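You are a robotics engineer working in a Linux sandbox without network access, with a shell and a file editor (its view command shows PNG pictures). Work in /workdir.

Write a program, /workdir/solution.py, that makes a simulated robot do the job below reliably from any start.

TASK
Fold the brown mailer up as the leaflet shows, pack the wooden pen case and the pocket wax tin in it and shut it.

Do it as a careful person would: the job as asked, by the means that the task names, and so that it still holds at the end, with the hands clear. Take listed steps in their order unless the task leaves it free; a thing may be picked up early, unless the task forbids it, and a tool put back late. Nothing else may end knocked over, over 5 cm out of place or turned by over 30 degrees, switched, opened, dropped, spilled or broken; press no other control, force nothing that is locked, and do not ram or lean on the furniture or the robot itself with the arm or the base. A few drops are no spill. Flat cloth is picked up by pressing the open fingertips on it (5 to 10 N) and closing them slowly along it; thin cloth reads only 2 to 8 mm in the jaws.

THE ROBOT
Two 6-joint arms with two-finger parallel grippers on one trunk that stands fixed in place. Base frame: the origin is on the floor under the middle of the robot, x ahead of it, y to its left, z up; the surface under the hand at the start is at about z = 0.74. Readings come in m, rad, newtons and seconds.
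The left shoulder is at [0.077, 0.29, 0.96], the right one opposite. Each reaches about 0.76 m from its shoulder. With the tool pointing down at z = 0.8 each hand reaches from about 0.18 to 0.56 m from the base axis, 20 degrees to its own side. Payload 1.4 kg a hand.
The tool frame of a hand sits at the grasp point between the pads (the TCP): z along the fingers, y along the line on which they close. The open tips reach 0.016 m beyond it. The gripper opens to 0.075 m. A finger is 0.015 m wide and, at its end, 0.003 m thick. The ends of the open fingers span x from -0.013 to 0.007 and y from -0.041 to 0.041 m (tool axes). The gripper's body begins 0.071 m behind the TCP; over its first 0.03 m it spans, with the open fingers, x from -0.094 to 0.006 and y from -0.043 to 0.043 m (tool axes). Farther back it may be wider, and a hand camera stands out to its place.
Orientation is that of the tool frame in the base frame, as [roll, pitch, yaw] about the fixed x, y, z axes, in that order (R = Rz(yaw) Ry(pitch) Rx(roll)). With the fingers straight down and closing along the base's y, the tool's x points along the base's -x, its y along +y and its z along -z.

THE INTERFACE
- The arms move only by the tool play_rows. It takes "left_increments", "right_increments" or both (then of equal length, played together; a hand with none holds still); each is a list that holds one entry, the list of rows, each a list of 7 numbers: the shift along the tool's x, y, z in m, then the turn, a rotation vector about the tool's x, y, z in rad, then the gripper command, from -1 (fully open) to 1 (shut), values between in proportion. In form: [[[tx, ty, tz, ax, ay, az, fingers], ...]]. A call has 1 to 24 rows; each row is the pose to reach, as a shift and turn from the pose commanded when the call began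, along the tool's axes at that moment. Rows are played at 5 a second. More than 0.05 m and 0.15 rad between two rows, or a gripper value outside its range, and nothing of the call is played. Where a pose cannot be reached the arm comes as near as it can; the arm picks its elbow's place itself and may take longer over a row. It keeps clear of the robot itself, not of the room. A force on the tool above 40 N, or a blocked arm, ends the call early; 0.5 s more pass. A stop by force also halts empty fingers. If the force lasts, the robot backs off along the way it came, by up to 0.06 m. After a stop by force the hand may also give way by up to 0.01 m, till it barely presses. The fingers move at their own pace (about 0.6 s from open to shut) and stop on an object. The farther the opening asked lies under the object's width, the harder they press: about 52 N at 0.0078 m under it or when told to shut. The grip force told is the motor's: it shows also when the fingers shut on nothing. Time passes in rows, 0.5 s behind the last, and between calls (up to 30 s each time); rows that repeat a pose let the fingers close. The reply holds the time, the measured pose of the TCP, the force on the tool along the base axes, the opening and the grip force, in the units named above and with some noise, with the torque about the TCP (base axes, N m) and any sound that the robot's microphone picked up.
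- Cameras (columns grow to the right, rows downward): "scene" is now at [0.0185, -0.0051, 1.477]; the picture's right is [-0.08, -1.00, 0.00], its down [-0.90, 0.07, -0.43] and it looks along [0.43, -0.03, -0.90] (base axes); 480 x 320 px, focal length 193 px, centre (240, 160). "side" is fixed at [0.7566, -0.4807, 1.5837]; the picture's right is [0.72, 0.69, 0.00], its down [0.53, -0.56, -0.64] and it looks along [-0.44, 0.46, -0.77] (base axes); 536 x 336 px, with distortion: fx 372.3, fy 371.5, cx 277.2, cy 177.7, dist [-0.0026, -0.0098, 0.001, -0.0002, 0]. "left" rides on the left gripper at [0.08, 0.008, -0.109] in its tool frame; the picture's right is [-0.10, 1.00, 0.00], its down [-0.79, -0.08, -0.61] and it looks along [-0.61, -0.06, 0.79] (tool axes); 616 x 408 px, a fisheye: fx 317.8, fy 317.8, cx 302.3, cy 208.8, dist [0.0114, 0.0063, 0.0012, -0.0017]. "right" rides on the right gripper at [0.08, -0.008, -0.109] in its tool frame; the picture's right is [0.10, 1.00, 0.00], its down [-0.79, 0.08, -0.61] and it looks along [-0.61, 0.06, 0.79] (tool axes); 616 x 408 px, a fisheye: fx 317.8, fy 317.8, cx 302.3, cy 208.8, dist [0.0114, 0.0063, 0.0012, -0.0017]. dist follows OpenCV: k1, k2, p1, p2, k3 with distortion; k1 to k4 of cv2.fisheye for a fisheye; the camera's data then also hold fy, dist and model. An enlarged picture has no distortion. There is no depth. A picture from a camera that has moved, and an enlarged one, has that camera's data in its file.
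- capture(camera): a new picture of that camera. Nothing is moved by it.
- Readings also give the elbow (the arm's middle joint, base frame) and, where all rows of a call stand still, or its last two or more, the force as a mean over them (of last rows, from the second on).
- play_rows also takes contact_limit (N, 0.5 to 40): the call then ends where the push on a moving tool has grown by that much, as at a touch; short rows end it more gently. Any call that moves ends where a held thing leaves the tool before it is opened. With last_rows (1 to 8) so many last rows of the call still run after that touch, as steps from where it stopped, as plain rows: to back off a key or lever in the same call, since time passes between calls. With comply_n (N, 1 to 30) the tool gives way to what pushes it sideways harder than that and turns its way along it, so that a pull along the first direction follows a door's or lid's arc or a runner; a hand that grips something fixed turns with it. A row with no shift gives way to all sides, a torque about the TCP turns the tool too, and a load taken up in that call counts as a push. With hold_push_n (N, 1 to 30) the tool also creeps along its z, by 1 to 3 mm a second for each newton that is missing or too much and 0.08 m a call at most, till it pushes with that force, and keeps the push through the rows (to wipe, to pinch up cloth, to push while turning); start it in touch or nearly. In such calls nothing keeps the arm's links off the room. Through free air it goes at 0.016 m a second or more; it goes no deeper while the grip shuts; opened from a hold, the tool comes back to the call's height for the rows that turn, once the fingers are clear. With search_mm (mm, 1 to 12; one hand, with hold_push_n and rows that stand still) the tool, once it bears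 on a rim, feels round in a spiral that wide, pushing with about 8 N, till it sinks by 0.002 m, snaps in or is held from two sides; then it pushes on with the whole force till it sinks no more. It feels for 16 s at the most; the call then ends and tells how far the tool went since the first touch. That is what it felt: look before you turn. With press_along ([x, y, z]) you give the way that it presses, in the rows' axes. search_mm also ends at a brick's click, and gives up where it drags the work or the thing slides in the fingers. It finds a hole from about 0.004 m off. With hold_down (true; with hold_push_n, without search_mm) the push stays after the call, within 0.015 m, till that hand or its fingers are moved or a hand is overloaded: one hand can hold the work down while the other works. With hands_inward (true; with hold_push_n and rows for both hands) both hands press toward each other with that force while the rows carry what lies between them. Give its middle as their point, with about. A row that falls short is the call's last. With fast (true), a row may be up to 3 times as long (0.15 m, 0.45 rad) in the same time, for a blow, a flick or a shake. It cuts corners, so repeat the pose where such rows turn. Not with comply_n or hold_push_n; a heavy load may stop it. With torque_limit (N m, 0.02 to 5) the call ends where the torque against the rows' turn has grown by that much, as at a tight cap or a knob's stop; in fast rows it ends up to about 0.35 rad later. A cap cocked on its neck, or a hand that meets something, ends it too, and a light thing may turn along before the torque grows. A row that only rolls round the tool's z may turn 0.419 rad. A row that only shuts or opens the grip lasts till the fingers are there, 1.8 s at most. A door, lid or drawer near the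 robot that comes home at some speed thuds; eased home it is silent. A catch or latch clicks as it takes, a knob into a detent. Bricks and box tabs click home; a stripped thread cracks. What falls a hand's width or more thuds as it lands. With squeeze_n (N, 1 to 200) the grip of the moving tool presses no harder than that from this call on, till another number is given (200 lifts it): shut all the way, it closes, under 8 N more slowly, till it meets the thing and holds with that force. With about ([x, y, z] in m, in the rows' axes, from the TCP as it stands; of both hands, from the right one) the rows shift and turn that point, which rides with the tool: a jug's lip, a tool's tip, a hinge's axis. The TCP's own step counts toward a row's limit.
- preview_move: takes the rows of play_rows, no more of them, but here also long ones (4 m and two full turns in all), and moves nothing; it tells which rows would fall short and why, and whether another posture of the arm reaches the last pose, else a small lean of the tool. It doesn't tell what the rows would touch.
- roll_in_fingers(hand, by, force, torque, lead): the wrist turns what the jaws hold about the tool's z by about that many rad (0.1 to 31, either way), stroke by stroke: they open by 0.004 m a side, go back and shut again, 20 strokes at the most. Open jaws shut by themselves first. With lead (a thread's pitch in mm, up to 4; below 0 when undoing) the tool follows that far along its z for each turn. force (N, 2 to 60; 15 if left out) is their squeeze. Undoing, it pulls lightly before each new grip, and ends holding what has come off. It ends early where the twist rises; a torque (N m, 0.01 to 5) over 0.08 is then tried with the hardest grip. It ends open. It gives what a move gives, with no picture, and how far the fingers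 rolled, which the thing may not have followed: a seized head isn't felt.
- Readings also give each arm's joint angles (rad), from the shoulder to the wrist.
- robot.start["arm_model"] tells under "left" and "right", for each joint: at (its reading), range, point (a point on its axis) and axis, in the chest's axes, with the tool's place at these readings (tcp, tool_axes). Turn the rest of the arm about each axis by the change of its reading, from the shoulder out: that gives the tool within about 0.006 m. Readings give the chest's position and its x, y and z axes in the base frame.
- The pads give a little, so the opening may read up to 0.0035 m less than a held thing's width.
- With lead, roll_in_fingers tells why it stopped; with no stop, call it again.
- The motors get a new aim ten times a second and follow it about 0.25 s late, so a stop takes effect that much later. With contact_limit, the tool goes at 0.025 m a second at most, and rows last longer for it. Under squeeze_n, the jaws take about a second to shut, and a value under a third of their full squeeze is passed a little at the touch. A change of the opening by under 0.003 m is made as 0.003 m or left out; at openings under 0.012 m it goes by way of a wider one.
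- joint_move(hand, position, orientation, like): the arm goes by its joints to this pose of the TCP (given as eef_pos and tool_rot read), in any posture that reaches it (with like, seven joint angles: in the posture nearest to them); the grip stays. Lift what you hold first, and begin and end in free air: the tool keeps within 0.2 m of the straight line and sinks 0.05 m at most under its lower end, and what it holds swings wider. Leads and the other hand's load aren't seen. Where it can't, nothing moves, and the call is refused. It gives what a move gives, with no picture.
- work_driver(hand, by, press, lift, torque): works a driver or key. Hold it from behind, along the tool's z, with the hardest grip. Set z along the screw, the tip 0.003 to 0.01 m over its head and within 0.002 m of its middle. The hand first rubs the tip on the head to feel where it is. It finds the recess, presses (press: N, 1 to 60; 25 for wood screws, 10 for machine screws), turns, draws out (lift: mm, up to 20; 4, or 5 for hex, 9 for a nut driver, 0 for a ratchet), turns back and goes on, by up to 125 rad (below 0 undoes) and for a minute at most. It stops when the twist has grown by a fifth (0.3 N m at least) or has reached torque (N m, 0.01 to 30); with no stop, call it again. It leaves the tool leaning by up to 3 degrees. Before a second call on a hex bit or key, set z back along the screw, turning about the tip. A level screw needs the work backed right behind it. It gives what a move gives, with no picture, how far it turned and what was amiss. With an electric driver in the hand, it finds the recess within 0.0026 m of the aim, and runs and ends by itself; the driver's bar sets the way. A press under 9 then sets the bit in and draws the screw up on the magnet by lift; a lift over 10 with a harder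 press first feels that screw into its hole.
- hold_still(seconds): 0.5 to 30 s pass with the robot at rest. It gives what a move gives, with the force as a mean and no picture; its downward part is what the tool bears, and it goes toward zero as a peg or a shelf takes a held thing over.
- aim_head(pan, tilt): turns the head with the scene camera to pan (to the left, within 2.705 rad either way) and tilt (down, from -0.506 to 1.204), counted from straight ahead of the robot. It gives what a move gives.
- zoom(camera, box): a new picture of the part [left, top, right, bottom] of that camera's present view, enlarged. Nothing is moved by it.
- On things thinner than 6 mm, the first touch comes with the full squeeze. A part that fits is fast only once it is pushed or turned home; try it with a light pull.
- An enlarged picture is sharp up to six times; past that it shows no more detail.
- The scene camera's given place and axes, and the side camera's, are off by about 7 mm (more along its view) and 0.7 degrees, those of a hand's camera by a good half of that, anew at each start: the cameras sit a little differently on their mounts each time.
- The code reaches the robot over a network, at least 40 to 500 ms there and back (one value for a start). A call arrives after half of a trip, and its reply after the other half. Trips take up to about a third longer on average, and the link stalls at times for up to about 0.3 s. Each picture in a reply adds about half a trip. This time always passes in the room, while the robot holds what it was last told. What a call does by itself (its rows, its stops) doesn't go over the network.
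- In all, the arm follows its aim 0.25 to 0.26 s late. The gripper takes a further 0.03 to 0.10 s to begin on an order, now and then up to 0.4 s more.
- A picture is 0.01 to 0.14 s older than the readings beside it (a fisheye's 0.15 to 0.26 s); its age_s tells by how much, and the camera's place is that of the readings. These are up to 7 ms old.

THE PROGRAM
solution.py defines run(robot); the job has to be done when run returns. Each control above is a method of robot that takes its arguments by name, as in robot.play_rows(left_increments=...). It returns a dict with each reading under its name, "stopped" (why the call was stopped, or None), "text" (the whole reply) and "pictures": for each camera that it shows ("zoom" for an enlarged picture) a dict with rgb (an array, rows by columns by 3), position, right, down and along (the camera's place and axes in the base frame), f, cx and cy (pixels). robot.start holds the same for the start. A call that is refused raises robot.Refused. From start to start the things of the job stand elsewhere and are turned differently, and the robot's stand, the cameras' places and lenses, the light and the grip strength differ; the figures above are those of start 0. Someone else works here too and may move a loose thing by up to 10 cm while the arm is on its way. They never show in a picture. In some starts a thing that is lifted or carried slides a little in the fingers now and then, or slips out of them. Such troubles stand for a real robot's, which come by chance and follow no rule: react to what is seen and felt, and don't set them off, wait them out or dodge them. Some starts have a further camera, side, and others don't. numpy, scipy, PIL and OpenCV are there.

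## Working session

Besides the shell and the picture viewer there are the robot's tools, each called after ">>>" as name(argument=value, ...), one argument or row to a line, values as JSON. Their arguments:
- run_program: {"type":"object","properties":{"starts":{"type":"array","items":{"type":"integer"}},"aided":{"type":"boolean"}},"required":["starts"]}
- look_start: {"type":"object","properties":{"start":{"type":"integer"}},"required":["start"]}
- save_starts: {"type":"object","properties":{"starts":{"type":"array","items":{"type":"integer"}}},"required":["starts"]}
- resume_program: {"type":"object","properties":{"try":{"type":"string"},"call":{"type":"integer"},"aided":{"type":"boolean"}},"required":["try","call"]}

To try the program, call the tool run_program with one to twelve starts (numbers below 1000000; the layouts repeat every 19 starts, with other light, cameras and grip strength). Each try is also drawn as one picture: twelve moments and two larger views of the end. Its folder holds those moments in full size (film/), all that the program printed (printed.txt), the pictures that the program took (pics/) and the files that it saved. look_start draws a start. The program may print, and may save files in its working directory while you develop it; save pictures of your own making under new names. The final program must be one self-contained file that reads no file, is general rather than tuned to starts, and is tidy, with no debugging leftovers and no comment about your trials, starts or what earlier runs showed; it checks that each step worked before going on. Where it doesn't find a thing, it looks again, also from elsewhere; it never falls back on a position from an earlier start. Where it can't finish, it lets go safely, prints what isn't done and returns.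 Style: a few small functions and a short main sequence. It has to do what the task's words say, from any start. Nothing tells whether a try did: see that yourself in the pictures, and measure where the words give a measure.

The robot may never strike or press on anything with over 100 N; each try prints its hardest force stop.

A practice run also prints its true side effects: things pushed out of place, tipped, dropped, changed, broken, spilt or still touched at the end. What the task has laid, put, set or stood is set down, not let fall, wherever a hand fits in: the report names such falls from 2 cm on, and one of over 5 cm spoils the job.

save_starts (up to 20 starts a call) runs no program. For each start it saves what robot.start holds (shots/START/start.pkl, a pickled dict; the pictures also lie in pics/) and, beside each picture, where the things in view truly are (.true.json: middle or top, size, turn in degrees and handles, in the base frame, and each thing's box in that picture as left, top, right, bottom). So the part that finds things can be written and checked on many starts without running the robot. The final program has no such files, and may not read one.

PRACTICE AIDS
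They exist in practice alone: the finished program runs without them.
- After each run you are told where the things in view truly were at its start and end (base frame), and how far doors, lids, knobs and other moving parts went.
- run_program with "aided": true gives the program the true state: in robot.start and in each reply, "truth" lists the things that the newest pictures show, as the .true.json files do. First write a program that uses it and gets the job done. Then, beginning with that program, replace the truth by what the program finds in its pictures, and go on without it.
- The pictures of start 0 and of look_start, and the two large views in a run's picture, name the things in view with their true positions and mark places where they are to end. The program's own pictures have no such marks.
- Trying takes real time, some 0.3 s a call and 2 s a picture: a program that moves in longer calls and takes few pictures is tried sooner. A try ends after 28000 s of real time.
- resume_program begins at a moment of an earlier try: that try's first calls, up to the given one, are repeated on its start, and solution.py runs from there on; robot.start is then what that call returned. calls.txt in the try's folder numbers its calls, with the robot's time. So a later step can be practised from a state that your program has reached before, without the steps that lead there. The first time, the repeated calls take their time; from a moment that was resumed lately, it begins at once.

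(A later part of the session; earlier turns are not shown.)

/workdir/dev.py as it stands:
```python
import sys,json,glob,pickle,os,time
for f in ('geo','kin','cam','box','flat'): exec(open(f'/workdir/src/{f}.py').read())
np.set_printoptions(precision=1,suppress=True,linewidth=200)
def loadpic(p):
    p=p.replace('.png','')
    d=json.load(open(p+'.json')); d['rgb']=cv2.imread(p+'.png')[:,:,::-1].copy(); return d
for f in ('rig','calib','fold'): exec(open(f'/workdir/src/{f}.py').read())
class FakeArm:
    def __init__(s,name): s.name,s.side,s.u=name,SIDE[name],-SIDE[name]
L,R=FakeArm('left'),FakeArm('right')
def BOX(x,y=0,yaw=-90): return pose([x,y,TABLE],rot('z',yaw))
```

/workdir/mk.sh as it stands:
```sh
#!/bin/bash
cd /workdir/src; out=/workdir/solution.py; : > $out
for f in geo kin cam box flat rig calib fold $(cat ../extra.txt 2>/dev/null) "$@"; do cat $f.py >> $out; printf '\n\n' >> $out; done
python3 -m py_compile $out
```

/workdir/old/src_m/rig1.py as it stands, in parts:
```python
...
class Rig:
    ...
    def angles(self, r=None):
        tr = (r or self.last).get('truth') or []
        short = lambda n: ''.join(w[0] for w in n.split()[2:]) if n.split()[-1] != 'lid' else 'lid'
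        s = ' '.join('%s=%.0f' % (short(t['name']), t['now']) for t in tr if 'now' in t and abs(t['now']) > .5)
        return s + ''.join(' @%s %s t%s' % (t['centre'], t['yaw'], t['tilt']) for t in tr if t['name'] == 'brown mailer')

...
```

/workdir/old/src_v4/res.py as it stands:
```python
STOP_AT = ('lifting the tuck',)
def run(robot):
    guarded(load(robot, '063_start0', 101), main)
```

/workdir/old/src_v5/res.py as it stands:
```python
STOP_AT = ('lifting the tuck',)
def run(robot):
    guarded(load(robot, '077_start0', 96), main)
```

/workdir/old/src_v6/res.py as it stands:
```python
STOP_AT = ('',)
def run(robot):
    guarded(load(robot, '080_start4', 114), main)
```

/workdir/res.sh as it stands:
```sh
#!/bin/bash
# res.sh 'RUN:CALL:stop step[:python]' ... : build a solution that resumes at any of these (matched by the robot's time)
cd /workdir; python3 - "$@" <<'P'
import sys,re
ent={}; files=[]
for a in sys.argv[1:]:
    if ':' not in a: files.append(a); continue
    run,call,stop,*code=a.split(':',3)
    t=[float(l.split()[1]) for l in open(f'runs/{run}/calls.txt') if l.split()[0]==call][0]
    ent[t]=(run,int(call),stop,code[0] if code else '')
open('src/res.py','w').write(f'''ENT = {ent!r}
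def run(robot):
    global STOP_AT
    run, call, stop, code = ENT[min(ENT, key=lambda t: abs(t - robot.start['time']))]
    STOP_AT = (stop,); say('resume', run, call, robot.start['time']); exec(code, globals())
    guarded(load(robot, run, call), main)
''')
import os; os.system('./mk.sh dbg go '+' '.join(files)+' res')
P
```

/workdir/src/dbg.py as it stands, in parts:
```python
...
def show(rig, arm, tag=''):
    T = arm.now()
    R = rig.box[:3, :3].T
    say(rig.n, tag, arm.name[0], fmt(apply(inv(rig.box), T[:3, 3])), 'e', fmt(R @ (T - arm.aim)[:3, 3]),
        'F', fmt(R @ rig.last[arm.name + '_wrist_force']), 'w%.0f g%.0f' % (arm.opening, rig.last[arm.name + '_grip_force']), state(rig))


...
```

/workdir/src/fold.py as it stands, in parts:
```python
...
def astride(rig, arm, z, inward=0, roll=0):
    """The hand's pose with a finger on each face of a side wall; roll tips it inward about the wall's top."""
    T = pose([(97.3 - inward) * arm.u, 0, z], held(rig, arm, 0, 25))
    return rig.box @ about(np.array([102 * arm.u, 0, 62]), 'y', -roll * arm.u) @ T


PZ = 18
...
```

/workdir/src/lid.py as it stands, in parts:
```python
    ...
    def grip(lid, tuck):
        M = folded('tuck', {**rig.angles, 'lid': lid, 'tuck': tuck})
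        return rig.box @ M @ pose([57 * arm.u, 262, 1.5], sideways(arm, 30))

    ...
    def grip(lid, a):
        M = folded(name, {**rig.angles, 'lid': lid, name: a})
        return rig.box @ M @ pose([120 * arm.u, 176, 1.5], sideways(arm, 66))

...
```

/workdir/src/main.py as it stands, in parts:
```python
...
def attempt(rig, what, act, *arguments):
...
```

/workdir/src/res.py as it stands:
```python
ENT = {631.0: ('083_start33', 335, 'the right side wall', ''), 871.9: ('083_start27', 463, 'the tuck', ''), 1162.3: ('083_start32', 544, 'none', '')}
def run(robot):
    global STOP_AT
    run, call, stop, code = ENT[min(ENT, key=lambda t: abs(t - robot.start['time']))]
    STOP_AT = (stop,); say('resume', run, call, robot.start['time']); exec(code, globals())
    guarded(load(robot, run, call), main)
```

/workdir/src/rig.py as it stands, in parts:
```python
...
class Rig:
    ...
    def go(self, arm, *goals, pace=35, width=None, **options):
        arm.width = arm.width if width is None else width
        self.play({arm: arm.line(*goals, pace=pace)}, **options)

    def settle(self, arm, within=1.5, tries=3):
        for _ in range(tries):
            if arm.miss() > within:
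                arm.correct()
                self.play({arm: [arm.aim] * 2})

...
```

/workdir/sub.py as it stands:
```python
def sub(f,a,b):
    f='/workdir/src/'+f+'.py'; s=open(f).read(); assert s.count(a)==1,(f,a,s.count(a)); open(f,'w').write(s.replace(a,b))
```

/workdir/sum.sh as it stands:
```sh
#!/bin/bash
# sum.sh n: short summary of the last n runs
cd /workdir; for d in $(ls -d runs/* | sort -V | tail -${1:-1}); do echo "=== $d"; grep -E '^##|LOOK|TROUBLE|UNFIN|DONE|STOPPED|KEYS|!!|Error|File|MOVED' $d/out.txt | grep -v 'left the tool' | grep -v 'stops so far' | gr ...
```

>>> resume_program(
  try="runs/083_start32",
  call=544,
  aided=true,
)

```text
start 32: the program ran to its end; ended at 1428 s after 113 calls; force stops 0; side effects: none; picture: runs/086_start32/film.png
truly, at the start (base frame, m): brown mailer middle [0.351, -0.037, 0.741], turned -113.0 degrees; wooden pen case middle [0.497, -0.336, 0.749], turned -144.0 degrees; brown mailer inside top [0.355, -0.039, 0.743], turned -113.0 degrees; pocket wax tin middle [0.355, 0.334, 0.749], turned 133.0 degrees; brown mailer left front ear middle [0.321, 0.11, 0.741], turned to -0.0 degrees (shut 90.0, open 0.0); brown mailer left outer wall middle [0.404, 0.083, 0.741], turned to -0.0 degrees (shut 90.0, open 0.0); brown mailer left wall top middle [0.417, 0.115, 0.741], turned to 0.0 degrees (shut 90.0, open 0.0); brown mailer left inner wall middle [0.431, 0.145, 0.741], turned to 0.0 degrees (shut 90.0, open 0.0); brown mailer front wall middle [0.271, -0.002, 0.741], turned to 0.0 degrees (shut 90.0, open 0.0); brown mailer left back ear middle [0.48, 0.041, 0.741], turned to 0.0 degrees (shut 90.0, open 0.0); brown mailer back wall middle [0.432, -0.072, 0.741], turned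 to -0.0 degrees (shut 90.0, open 0.0); brown mailer right front ear middle [0.223, -0.115, 0.741], turned to -0.0 degrees (shut 90.0, open 0.0); brown mailer left lid wing middle [0.557, -0.004, 0.741], turned to 0.0 degrees (shut 90.0, open 0.0); brown mailer right outer wall middle [0.299, -0.158, 0.741], turned to -0.0 degrees (shut 90.0, open 0.0); brown mailer lid middle [0.512, -0.107, 0.741], turned to -0.0 degrees (shut 90.0, open 0.0); brown mailer right wall top middle [0.286, -0.189, 0.741], turned to 0.0 degrees (shut 90.0, open 0.0)
truly, at the end (base frame, m): brown mailer middle [0.418, 0.006, 0.741], turned -97.0 degrees; wooden pen case middle [0.448, 0.008, 0.752], turned -94.0 degrees; brown mailer inside top [0.422, 0.005, 0.743], turned -97.0 degrees; pocket wax tin middle [0.396, 0.009, 0.752], turned -44.0 degrees; brown mailer right wall top middle [0.406, -0.091, 0.802], turned to 92.3 degrees (shut 90.0, open 0.0); brown mailer left front ear middle [0.399, 0.107, 0.771], turned to 89.5 degrees (shut 90.0, open 0.0); brown mailer left wall top middle [0.431, 0.103, 0.802], turned to 92.6 degrees (shut 90.0, open 0.0); brown mailer right front ear middle [0.374, -0.087, 0.771], turned to 89.5 degrees (shut 90.0, open 0.0); brown mailer right outer wall middle [0.405, -0.094, 0.772], turned to 89.6 degrees (shut 90.0, open 0.0); brown mailer left outer wall middle [0.431, 0.106, 0.772], turned to 89.6 degrees (shut 90.0, open 0.0); brown mailer right inner wall middle [0.406, -0.087, 0.772], turned to 87.1 degrees (shut 90.0, open 0.0); brown mailer right lid wing middle [0.408, -0.083, 0.778], turned to 89.0 degrees (shut 90.0, open 0.0); brown mailer left inner wall middle [0.43, 0.099, 0.772], turned to 86.8 degrees (shut 90.0, open 0.0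); brown mailer left lid wing middle [0.43, 0.092, 0.778], turned to 97.4 degrees (shut 90.0, open 0.0); brown mailer right back ear middle [0.437, -0.095, 0.77], turned to 89.5 degrees (shut 90.0, open 0.0); brown mailer left back ear middle [0.462, 0.099, 0.77], turned to 89.5 degrees (shut 90.0, open 0.0)
truly, parts that move: brown mailer left front ear turns from 90 (shut) to 0 (open) degrees: -0 at the start, -23.1 to 148.8 on the way, 89.5 at the end; brown mailer left outer wall turns from 90 (shut) to 0 (open) degrees: -0 at the start, -0 to 90.5 on the way, 89.6 at the end; brown mailer left wall top turns from 90 (shut) to 0 (open) degrees: 0 at the start, 0 to 95.1 on the way, 92.6 at the end; brown mailer left inner wall turns from 90 (shut) to 0 (open) degrees: 0 at the start, 0 to 110.7 on the way, 86.8 at the end; brown mailer front wall turns from 90 (shut) to 0 (open) degrees: 0 at the start, 0 to 144.5 on the way, 89.4 at the end; brown mailer left back ear turns from 90 (shut) to 0 (open) degrees: 0 at the start, -20.2 to 151.1 on the way, 89.5 at the end; brown mailer back wall turns from 90 (shut) to 0 (open) degrees: -0 at the start, -0 to 143.7 on the way, 90.9 at the end; brown mailer right front ear turns from 90 (shut) to 0 (open) degrees: -0 at the start, -23.1 to 152.8 on the way, 89.5 at the end
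```

```bash
cd /workdir; ./sum.sh 3; d=$(ls -d runs/* | sort -V | tail -3 | head -1); grep -E '^[0-9]+ (low|pinched|press|roll|topped|!! heard)' $d/out.txt | head -24 | cut -c1-110;  d=$(ls -d runs/* | sort -V | tail -2 | head -1); grep -E 'item|spread|pushed|down' $d/out.txt | cut -c1-110
```

```text
=== runs/084_start33
left side wall @335 ->back81 lo50 lt46 li66 left side wall @379 ->box-2,+7,-2 moving @419 -> left side wall @429 ->lt37 box+1,+8,-2 left side wall @471 ->lt42 li64 box-3,+4,-2 moving @517 -> left side wall @528 ->back82 box-4,+7,-2 left side wall @570 ->box-2,+7,-2 moving @610 -> left side wall @620 ->lt31 li74 box-3,+8,-2 left side wall @662 ->box-4,+8,-1 moving @705 -> left side wall @716 737 STOPPED row 15 (left hand): 74 N ->back83 lt22 li79 UNFINISHED the left side wall 

=== runs/085_start27
packing the pen case @466 483 KEYS {'the right forearm leant on something, up to 5 N': ''} ->tuck15 box+4,+6,+4 making room for the tin @498 -> packing the tin @514 -> UNFINISHED STOP the tuck 

=== runs/086_start32
left wing @544 ->lw57 left wing @568 ->lid-19 lw97 right wing @591 ->lid-15/-19 rw61/57 right wing @615 ->lid-21 rw89 shutting the lid @638 ->lid89 tuck89 box+0,-6,-2 DONE 

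356 low l -88,-2,11 e -1,-2,-7 F 3,6,-3 w31 g0 li=83 back=82 box-0,-2,-1
360 pinched l -101,-1,19 e -4,-1,1 F 0,0,-1 w8 g37 li=112 lt=68 lo=90 box-1,-1,-1
364 press l -101,-6,15 e -3,-6,-3 F 0,-2,19 w8 g37  box-0,-3,+0
365 roll 4 l -100,-6,15 e 0,-6,-5 F -6,-5,15 w9 g39  box-0,-2,+0
366 roll 8 l -98,-3,15 e 5,-3,-6 F -7,-5,15 w10 g31 li=109 lt=72 box+2,+0,-1
367 roll 11 l -92,0,15 e 14,0,-6 F -7,-1,14 w10 g33  box+9,+3,-1
368 roll 14 l -84,0,15 e 23,0,-6 F -6,-2,14 w10 g35 lt=73 box+18,+5,-1
369 roll 17 l -84,1,14 e 26,1,-7 F -9,-4,15 w12 g57 li=104 lt=76 box+19,+5,-1
370 roll 20 l -75,4,15 e 37,4,-7 F -9,-3,16 w12 g57  box+28,+7,-1
396 low l -89,-7,9 e -2,-7,-9 F 2,5,-3 w32 g0 li=105 box-0,-2,-1
400 pinched l -100,-2,18 e -3,-2,0 F 0,-1,0 w9 g30 li=118 lt=62 back=82 box-1,+2,-2
404 press l -99,-6,15 e -2,-6,-3 F 0,0,21 w8 g31  box-1,+3,+0
405 roll 4 l -100,-5,15 e 0,-5,-6 F -4,-5,16 w9 g32 lo=90 box-1,+3,+0
406 roll 8 l -97,-3,15 e 6,-3,-6 F -6,-5,16 w10 g37 li=115 lt=65 box+3,+5,-1
407 roll 11 l -91,-1,15 e 14,-1,-6 F -7,-2,16 w10 g38  box+9,+7,-1
408 roll 14 l -86,1,15 e 21,1,-7 F -6,-2,16 w11 g37 li=114 lt=66 box+15,+8,-1
409 roll 17 l -80,3,14 e 30,3,-7 F -7,-2,16 w11 g57 li=112 lt=68 box+23,+11,-1
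410 roll 20 l -74,5,14 e 37,5,-7 F -10,-4,16 w11 g57  box+28,+13,-1
448 low l -89,-9,9 e -2,-9,-9 F 4,4,-2 w32 g1 back=82 box-0,-2,-1
452 pinched l -101,-1,17 e -4,-1,-1 F 4,2,0 w8 g35 li=122 lt=57 lo=90 box-1,+5,-1
456 press l -103,-6,12 e -5,-6,-6 F -1,-2,18 w8 g36 li=121 lt=59 box-3,+4,+0
457 roll 4 l -102,-6,12 e -2,-6,-9 F -6,-4,14 w9 g38 li=119 lt=60 box-3,+4,+0
458 roll 8 l -97,-4,12 e 6,-4,-9 F -7,-3,14 w10 g31 li=118 box+2,+7,-1
459 roll 11 l -90,-2,12 e 15,-2,-9 F -6,-2,13 w10 g33 lt=62 box+10,+9,-1
464 item pen case 0.32 391,-1,743 in box 11,-7,3 -1 err -29,439,3 tilt 0
466 item pen case 0.98 423,-442,740 in box 453,16,0 90 err 3,-2,0 tilt 0
470 item pen case 0.85 424,-439,740 in box 450,17,0 90 err 4,1,0 tilt 0
479 item pen case 0.88 374,-252,757 in box 262,-30,17 -180 err -1,1,-1 tilt 1
481 item pen case 0.91 391,7,817 in box 3,-7,77 -179 err 2,-2,1 tilt 2
488 down r -5,1,15 e 0,4,3 F 1,-2,2 w36 g28  box+4,+5,+2 tilt2
497 item pen case 0.99 394,10,743 in box -5,-10,3 -5 err -1,1,0 tilt 0
498 item pen case 0.99 394,10,743 in box -5,-10,3 -5 err -1,1,0 tilt 0
503 spread r -6,-15,13 e -1,-4,2 F 5,-7,1 w52 g0 tuck~16 box+5,-6,-0
504 pushed r -6,-10,12 e -1,1,1 F 5,-6,3 w52 g0  box+4,-2,-0
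511 item pen case 0.99 440,11,743 in box -6,36,3 -0 err -2,0,0 tilt 0
512 item tin 0.50 438,74,743 in box -69,39,3 -0 err 15,-365,3 tilt 0
514 item tin 0.99 421,441,740 in box -437,49,0 86 err -2,2,0 tilt 0
520 item tin 0.99 422,444,740 in box -440,50,0 146 err -1,5,0 tilt 0
527 item tin 0.96 352,257,759 in box -258,-34,19 89 err 1,1,-1 tilt 1
529 item tin 0.97 388,-2,819 in box 3,-17,79 89 err 6,2,0 tilt 1
538 down l -4,-8,11 e -4,1,0 F -1,-2,4 w49 g30  box+0,-1,+0
547 item tin 0.99 390,4,743 in box -3,-14,3 -0 err 1,1,0 tilt 0
```

```bash
cd /workdir
cat > src/e16.py <<'E'
def pinch_side(rig, arm):
    arm.force = np.zeros(3)
    rig.go(arm, astride(rig, arm, PZ), width=18)
    rig.settle(arm, 3, 2)
    rig.grip(arm, 0, SQ); show(rig, arm, 'pinched')


def main(rig):
    for k in range(2):
        if rig.angles['left outer'] < 80:
            attempt(rig, 'side', finish_side, rig.left)
E
./res.sh '083_start33:335:none:SQ=25' e16
```

```text
(no output)
```

>>> resume_program(
  try="runs/083_start33",
  call=335,
  aided=true,
)

```text
start 33: the program ran to its end; ended at 713 s after 45 calls; force stops 0; side effects: none; picture: runs/087_start33/film.png
truly, at the start (base frame, m): brown mailer middle [0.415, 0.169, 0.741], turned -99.0 degrees; wooden pen case middle [0.546, -0.199, 0.749], turned 156.0 degrees; brown mailer inside top [0.419, 0.168, 0.743], turned -99.0 degrees; pocket wax tin middle [0.476, 0.464, 0.749], turned 130.0 degrees; brown mailer left inner wall middle [0.447, 0.365, 0.741], turned to 0.0 degrees (shut 90.0, open 0.0); brown mailer left front ear middle [0.349, 0.304, 0.741], turned to -0.0 degrees (shut 90.0, open 0.0); brown mailer left wall top middle [0.441, 0.332, 0.741], turned to 0.0 degrees (shut 90.0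, open 0.0); brown mailer left outer wall middle [0.436, 0.298, 0.741], turned to -0.0 degrees (shut 90.0, open 0.0); brown mailer right inner wall middle [0.383, -0.028, 0.741], turned to 0.0 degrees (shut 90.0, open 0.0)
truly, at the end (base frame, m): brown mailer middle [0.4, 0.005, 0.741], turned -90.0 degrees; wooden pen case middle [0.44, -0.433, 0.749], turned -177.0 degrees; brown mailer inside top [0.404, 0.005, 0.743], turned -90.0 degrees; pocket wax tin middle [0.476, 0.464, 0.749], turned 130.0 degrees; brown mailer right inner wall middle [0.401, -0.193, 0.742], turned to -0.1 degrees (shut 90.0, open 0.0); brown mailer right wall top middle [0.4, -0.16, 0.742], turned to 0.0 degrees (shut 90.0, open 0.0); brown mailer left wall top middle [0.399, 0.103, 0.803], turned to 78.4 degrees (shut 90.0, open 0.0); brown mailer left lid wing middle [0.47, 0.118, 0.858], turned to 1.4 degrees (shut 90.0, open 0.0); brown mailer right lid wing middle [0.472, -0.106, 0.858], turned to -0.0 degrees (shut 90.0, open 0.0); brown mailer left front ear middle [0.366, 0.103, 0.772], turned to 89.5 degrees (shut 90.0, open 0.0); brown mailer right outer wall middle [0.4, -0.126, 0.742], turned to 0.4 degrees (shut 90.0, open 0.0); brown mailer right front ear middle [0.367, -0.094, 0.772], turned to 86.7 degrees (shut 90.0, open 0.0); brown mailer left outer wall middle [0.399, 0.106, 0.772], turned to 89.6 degrees (shut 90.0, open 0.0); brown mailer left inner wall middle [0.399, 0.099, 0.774], turned to 100.8 degrees (shut 90.0, open 0.0); brown mailer left back ear middle [0.433, 0.103, 0.772], turned to 89.5 degrees (shut 90.0, open 0.0); brown mailer right back ear middle [0.434, -0.092, 0.772], turned to 90.1 degrees (shut 90.0, open 0.0)
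truly, parts that move: brown mailer left inner wall turns from 90 (shut) to 0 (open) degrees: 0 at the start, 0 to 111.9 on the way, 100.8 at the end; brown mailer left front ear turns from 90 (shut) to 0 (open) degrees: -0 at the start, -0 to 90.1 on the way, 89.5 at the end; brown mailer left wall top turns from 90 (shut) to 0 (open) degrees: 0 at the start, 0 to 79.5 on the way, 78.4 at the end; brown mailer left outer wall turns from 90 (shut) to 0 (open) degrees: -0 at the start, -0 to 90.4 on the way, 89.6 at the end; brown mailer right inner wall turns from 90 (shut) to 0 (open) degrees: 0 at the start, -0.1 to 0 on the way, -0.1 at the end; brown mailer right wall top turns from 90 (shut) to 0 (open) degrees: 0 at the start, 0 to 0 on the way, 0 at the end; brown mailer right outer wall turns from 90 (shut) to 0 (open) degrees: 0.8 at the start, 0.4 to 0.8 on the way, 0.4 at the end; brown mailer right front ear turns from 90 (shut) to 0 (open) degrees: 86.8 at the start, 86.7 to 86.8 on the way, 86.7 at the end
```

```bash
cd /workdir; cat > sd.sh <<'E'
#!/bin/bash
d=$(ls -d /workdir/runs/* | sort -V | tail -${1:-1} | head -1); grep -E '^[0-9]+ (over|down|low|pinched|press|roll|topped|upright l -[89]|away|LOOK|STOPPED|!! heard)|Error|File' $d/out.txt | cut -c1-110
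E
chmod +x sd.sh; ./sd.sh
```

```text
355 over l -95,-2,52 e 1,-3,-8 F 0,2,5 w57 g0 lfe=90 li=59 lt=63 lo=90 lbe=90 box-0,-2,-1
356 down l -89,-1,10 e -1,-1,-5 F 1,0,4 w34 g1 li=79 lt=77 lo=89 back=82 box-0,-2,-1
357 low l -88,-2,10 e -1,-2,-8 F 2,5,-3 w31 g1 li=82 box-0,-2,-1
361 pinched l -102,1,18 e -5,1,0 F 3,3,0 w8 g32 li=112 lt=68 lo=90 box-2,-0,-2
365 press l -102,-4,14 e -5,-4,-4 F -3,-4,19 w8 g32  box-2,-2,-2
366 roll 4 l -101,-4,15 e -1,-4,-6 F -6,-3,15 w9 g35  box-2,-2,-2
367 roll 8 l -95,0,14 e 8,0,-6 F -6,0,14 w10 g24 li=109 lt=71 box+6,+1,-2
368 roll 11 l -96,-1,14 e 9,-1,-7 F -8,-3,15 w12 g34 li=107 lt=73 box+6,+1,-2
369 roll 14 l -93,0,14 e 14,0,-7 F -6,-1,15 w14 g25 li=104 lt=76 box+9,+3,-2
370 roll 17 l -94,0,14 e 15,0,-7 F -6,-3,15 w16 g28 li=102 lt=79 box+9,+3,-2
371 !! heard: click, click
371 roll 20 l -95,0,14 e 16,0,-8 F -5,-1,15 w18 g26  box+10,+3,-2
372 upright l -92,0,11 e 5,0,-10 F 3,3,7 w9 g21 back=86 box+9,+2,-1 tilt1
376 away l -105,4,138 e 4,4,4 F 1,-1,-3 w75 g0  box+4,+0,-2
380 LOOK back88 lo88 lt14 li102   
```

```bash
cd /workdir && python3 - <<'E'
from sub import sub
sub('fold','''PZ = 18


''','')
sub('fold','''    rig.go(arm, astride(rig, arm, PZ), width=18)
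    rig.settle(arm, 3, 2)
    rig.grip(arm, 7); show(rig, arm, 'pinched')
    if arm.opening > 11.5:
        rig.grip(arm, 0, 45); show(rig, arm, 'pinched')
''','''    rig.go(arm, astride(rig, arm, 16), width=18)
    rig.settle(arm, 3, 2)
    rig.grip(arm, 0, 25); show(rig, arm, 'pinched')
    if arm.opening > 11.5:
        rig.grip(arm, 0, 50); show(rig, arm, 'pinched')
        rig.grip(arm, 15)
        rig.grip(arm, 0, 25); show(rig, arm, 'pinched')
''')
sub('fold','''    for roll in (4, 8, 11, 14, 17, 20):
        if rig.clicks < 2:
            arm.point = np.array([0, 3.5 * roll * inward, 0])
''','''    for roll in range(5, 33, 3):
        if rig.clicks < 2:
            arm.point = np.array([0, 3.5 * min(roll, 20) * inward, 0])
''')
sub('main','finish_side, arm, tries=9)','finish_side, arm, tries=7)')
E
./mk.sh dbg go; python3 fake.py | sed -n 3,4p
```

```text
side   x360 lean  3 m 0.10 | x375 lean  4 m 0.10 | x390 lean  6 m 0.11 | x405 lean  7 m 0.10
side2  x360 lean  0 m 0.24 | x375 lean  0 m 0.23 | x390 lean  0 m 0.22 | x405 lean  0 m 0.21
```

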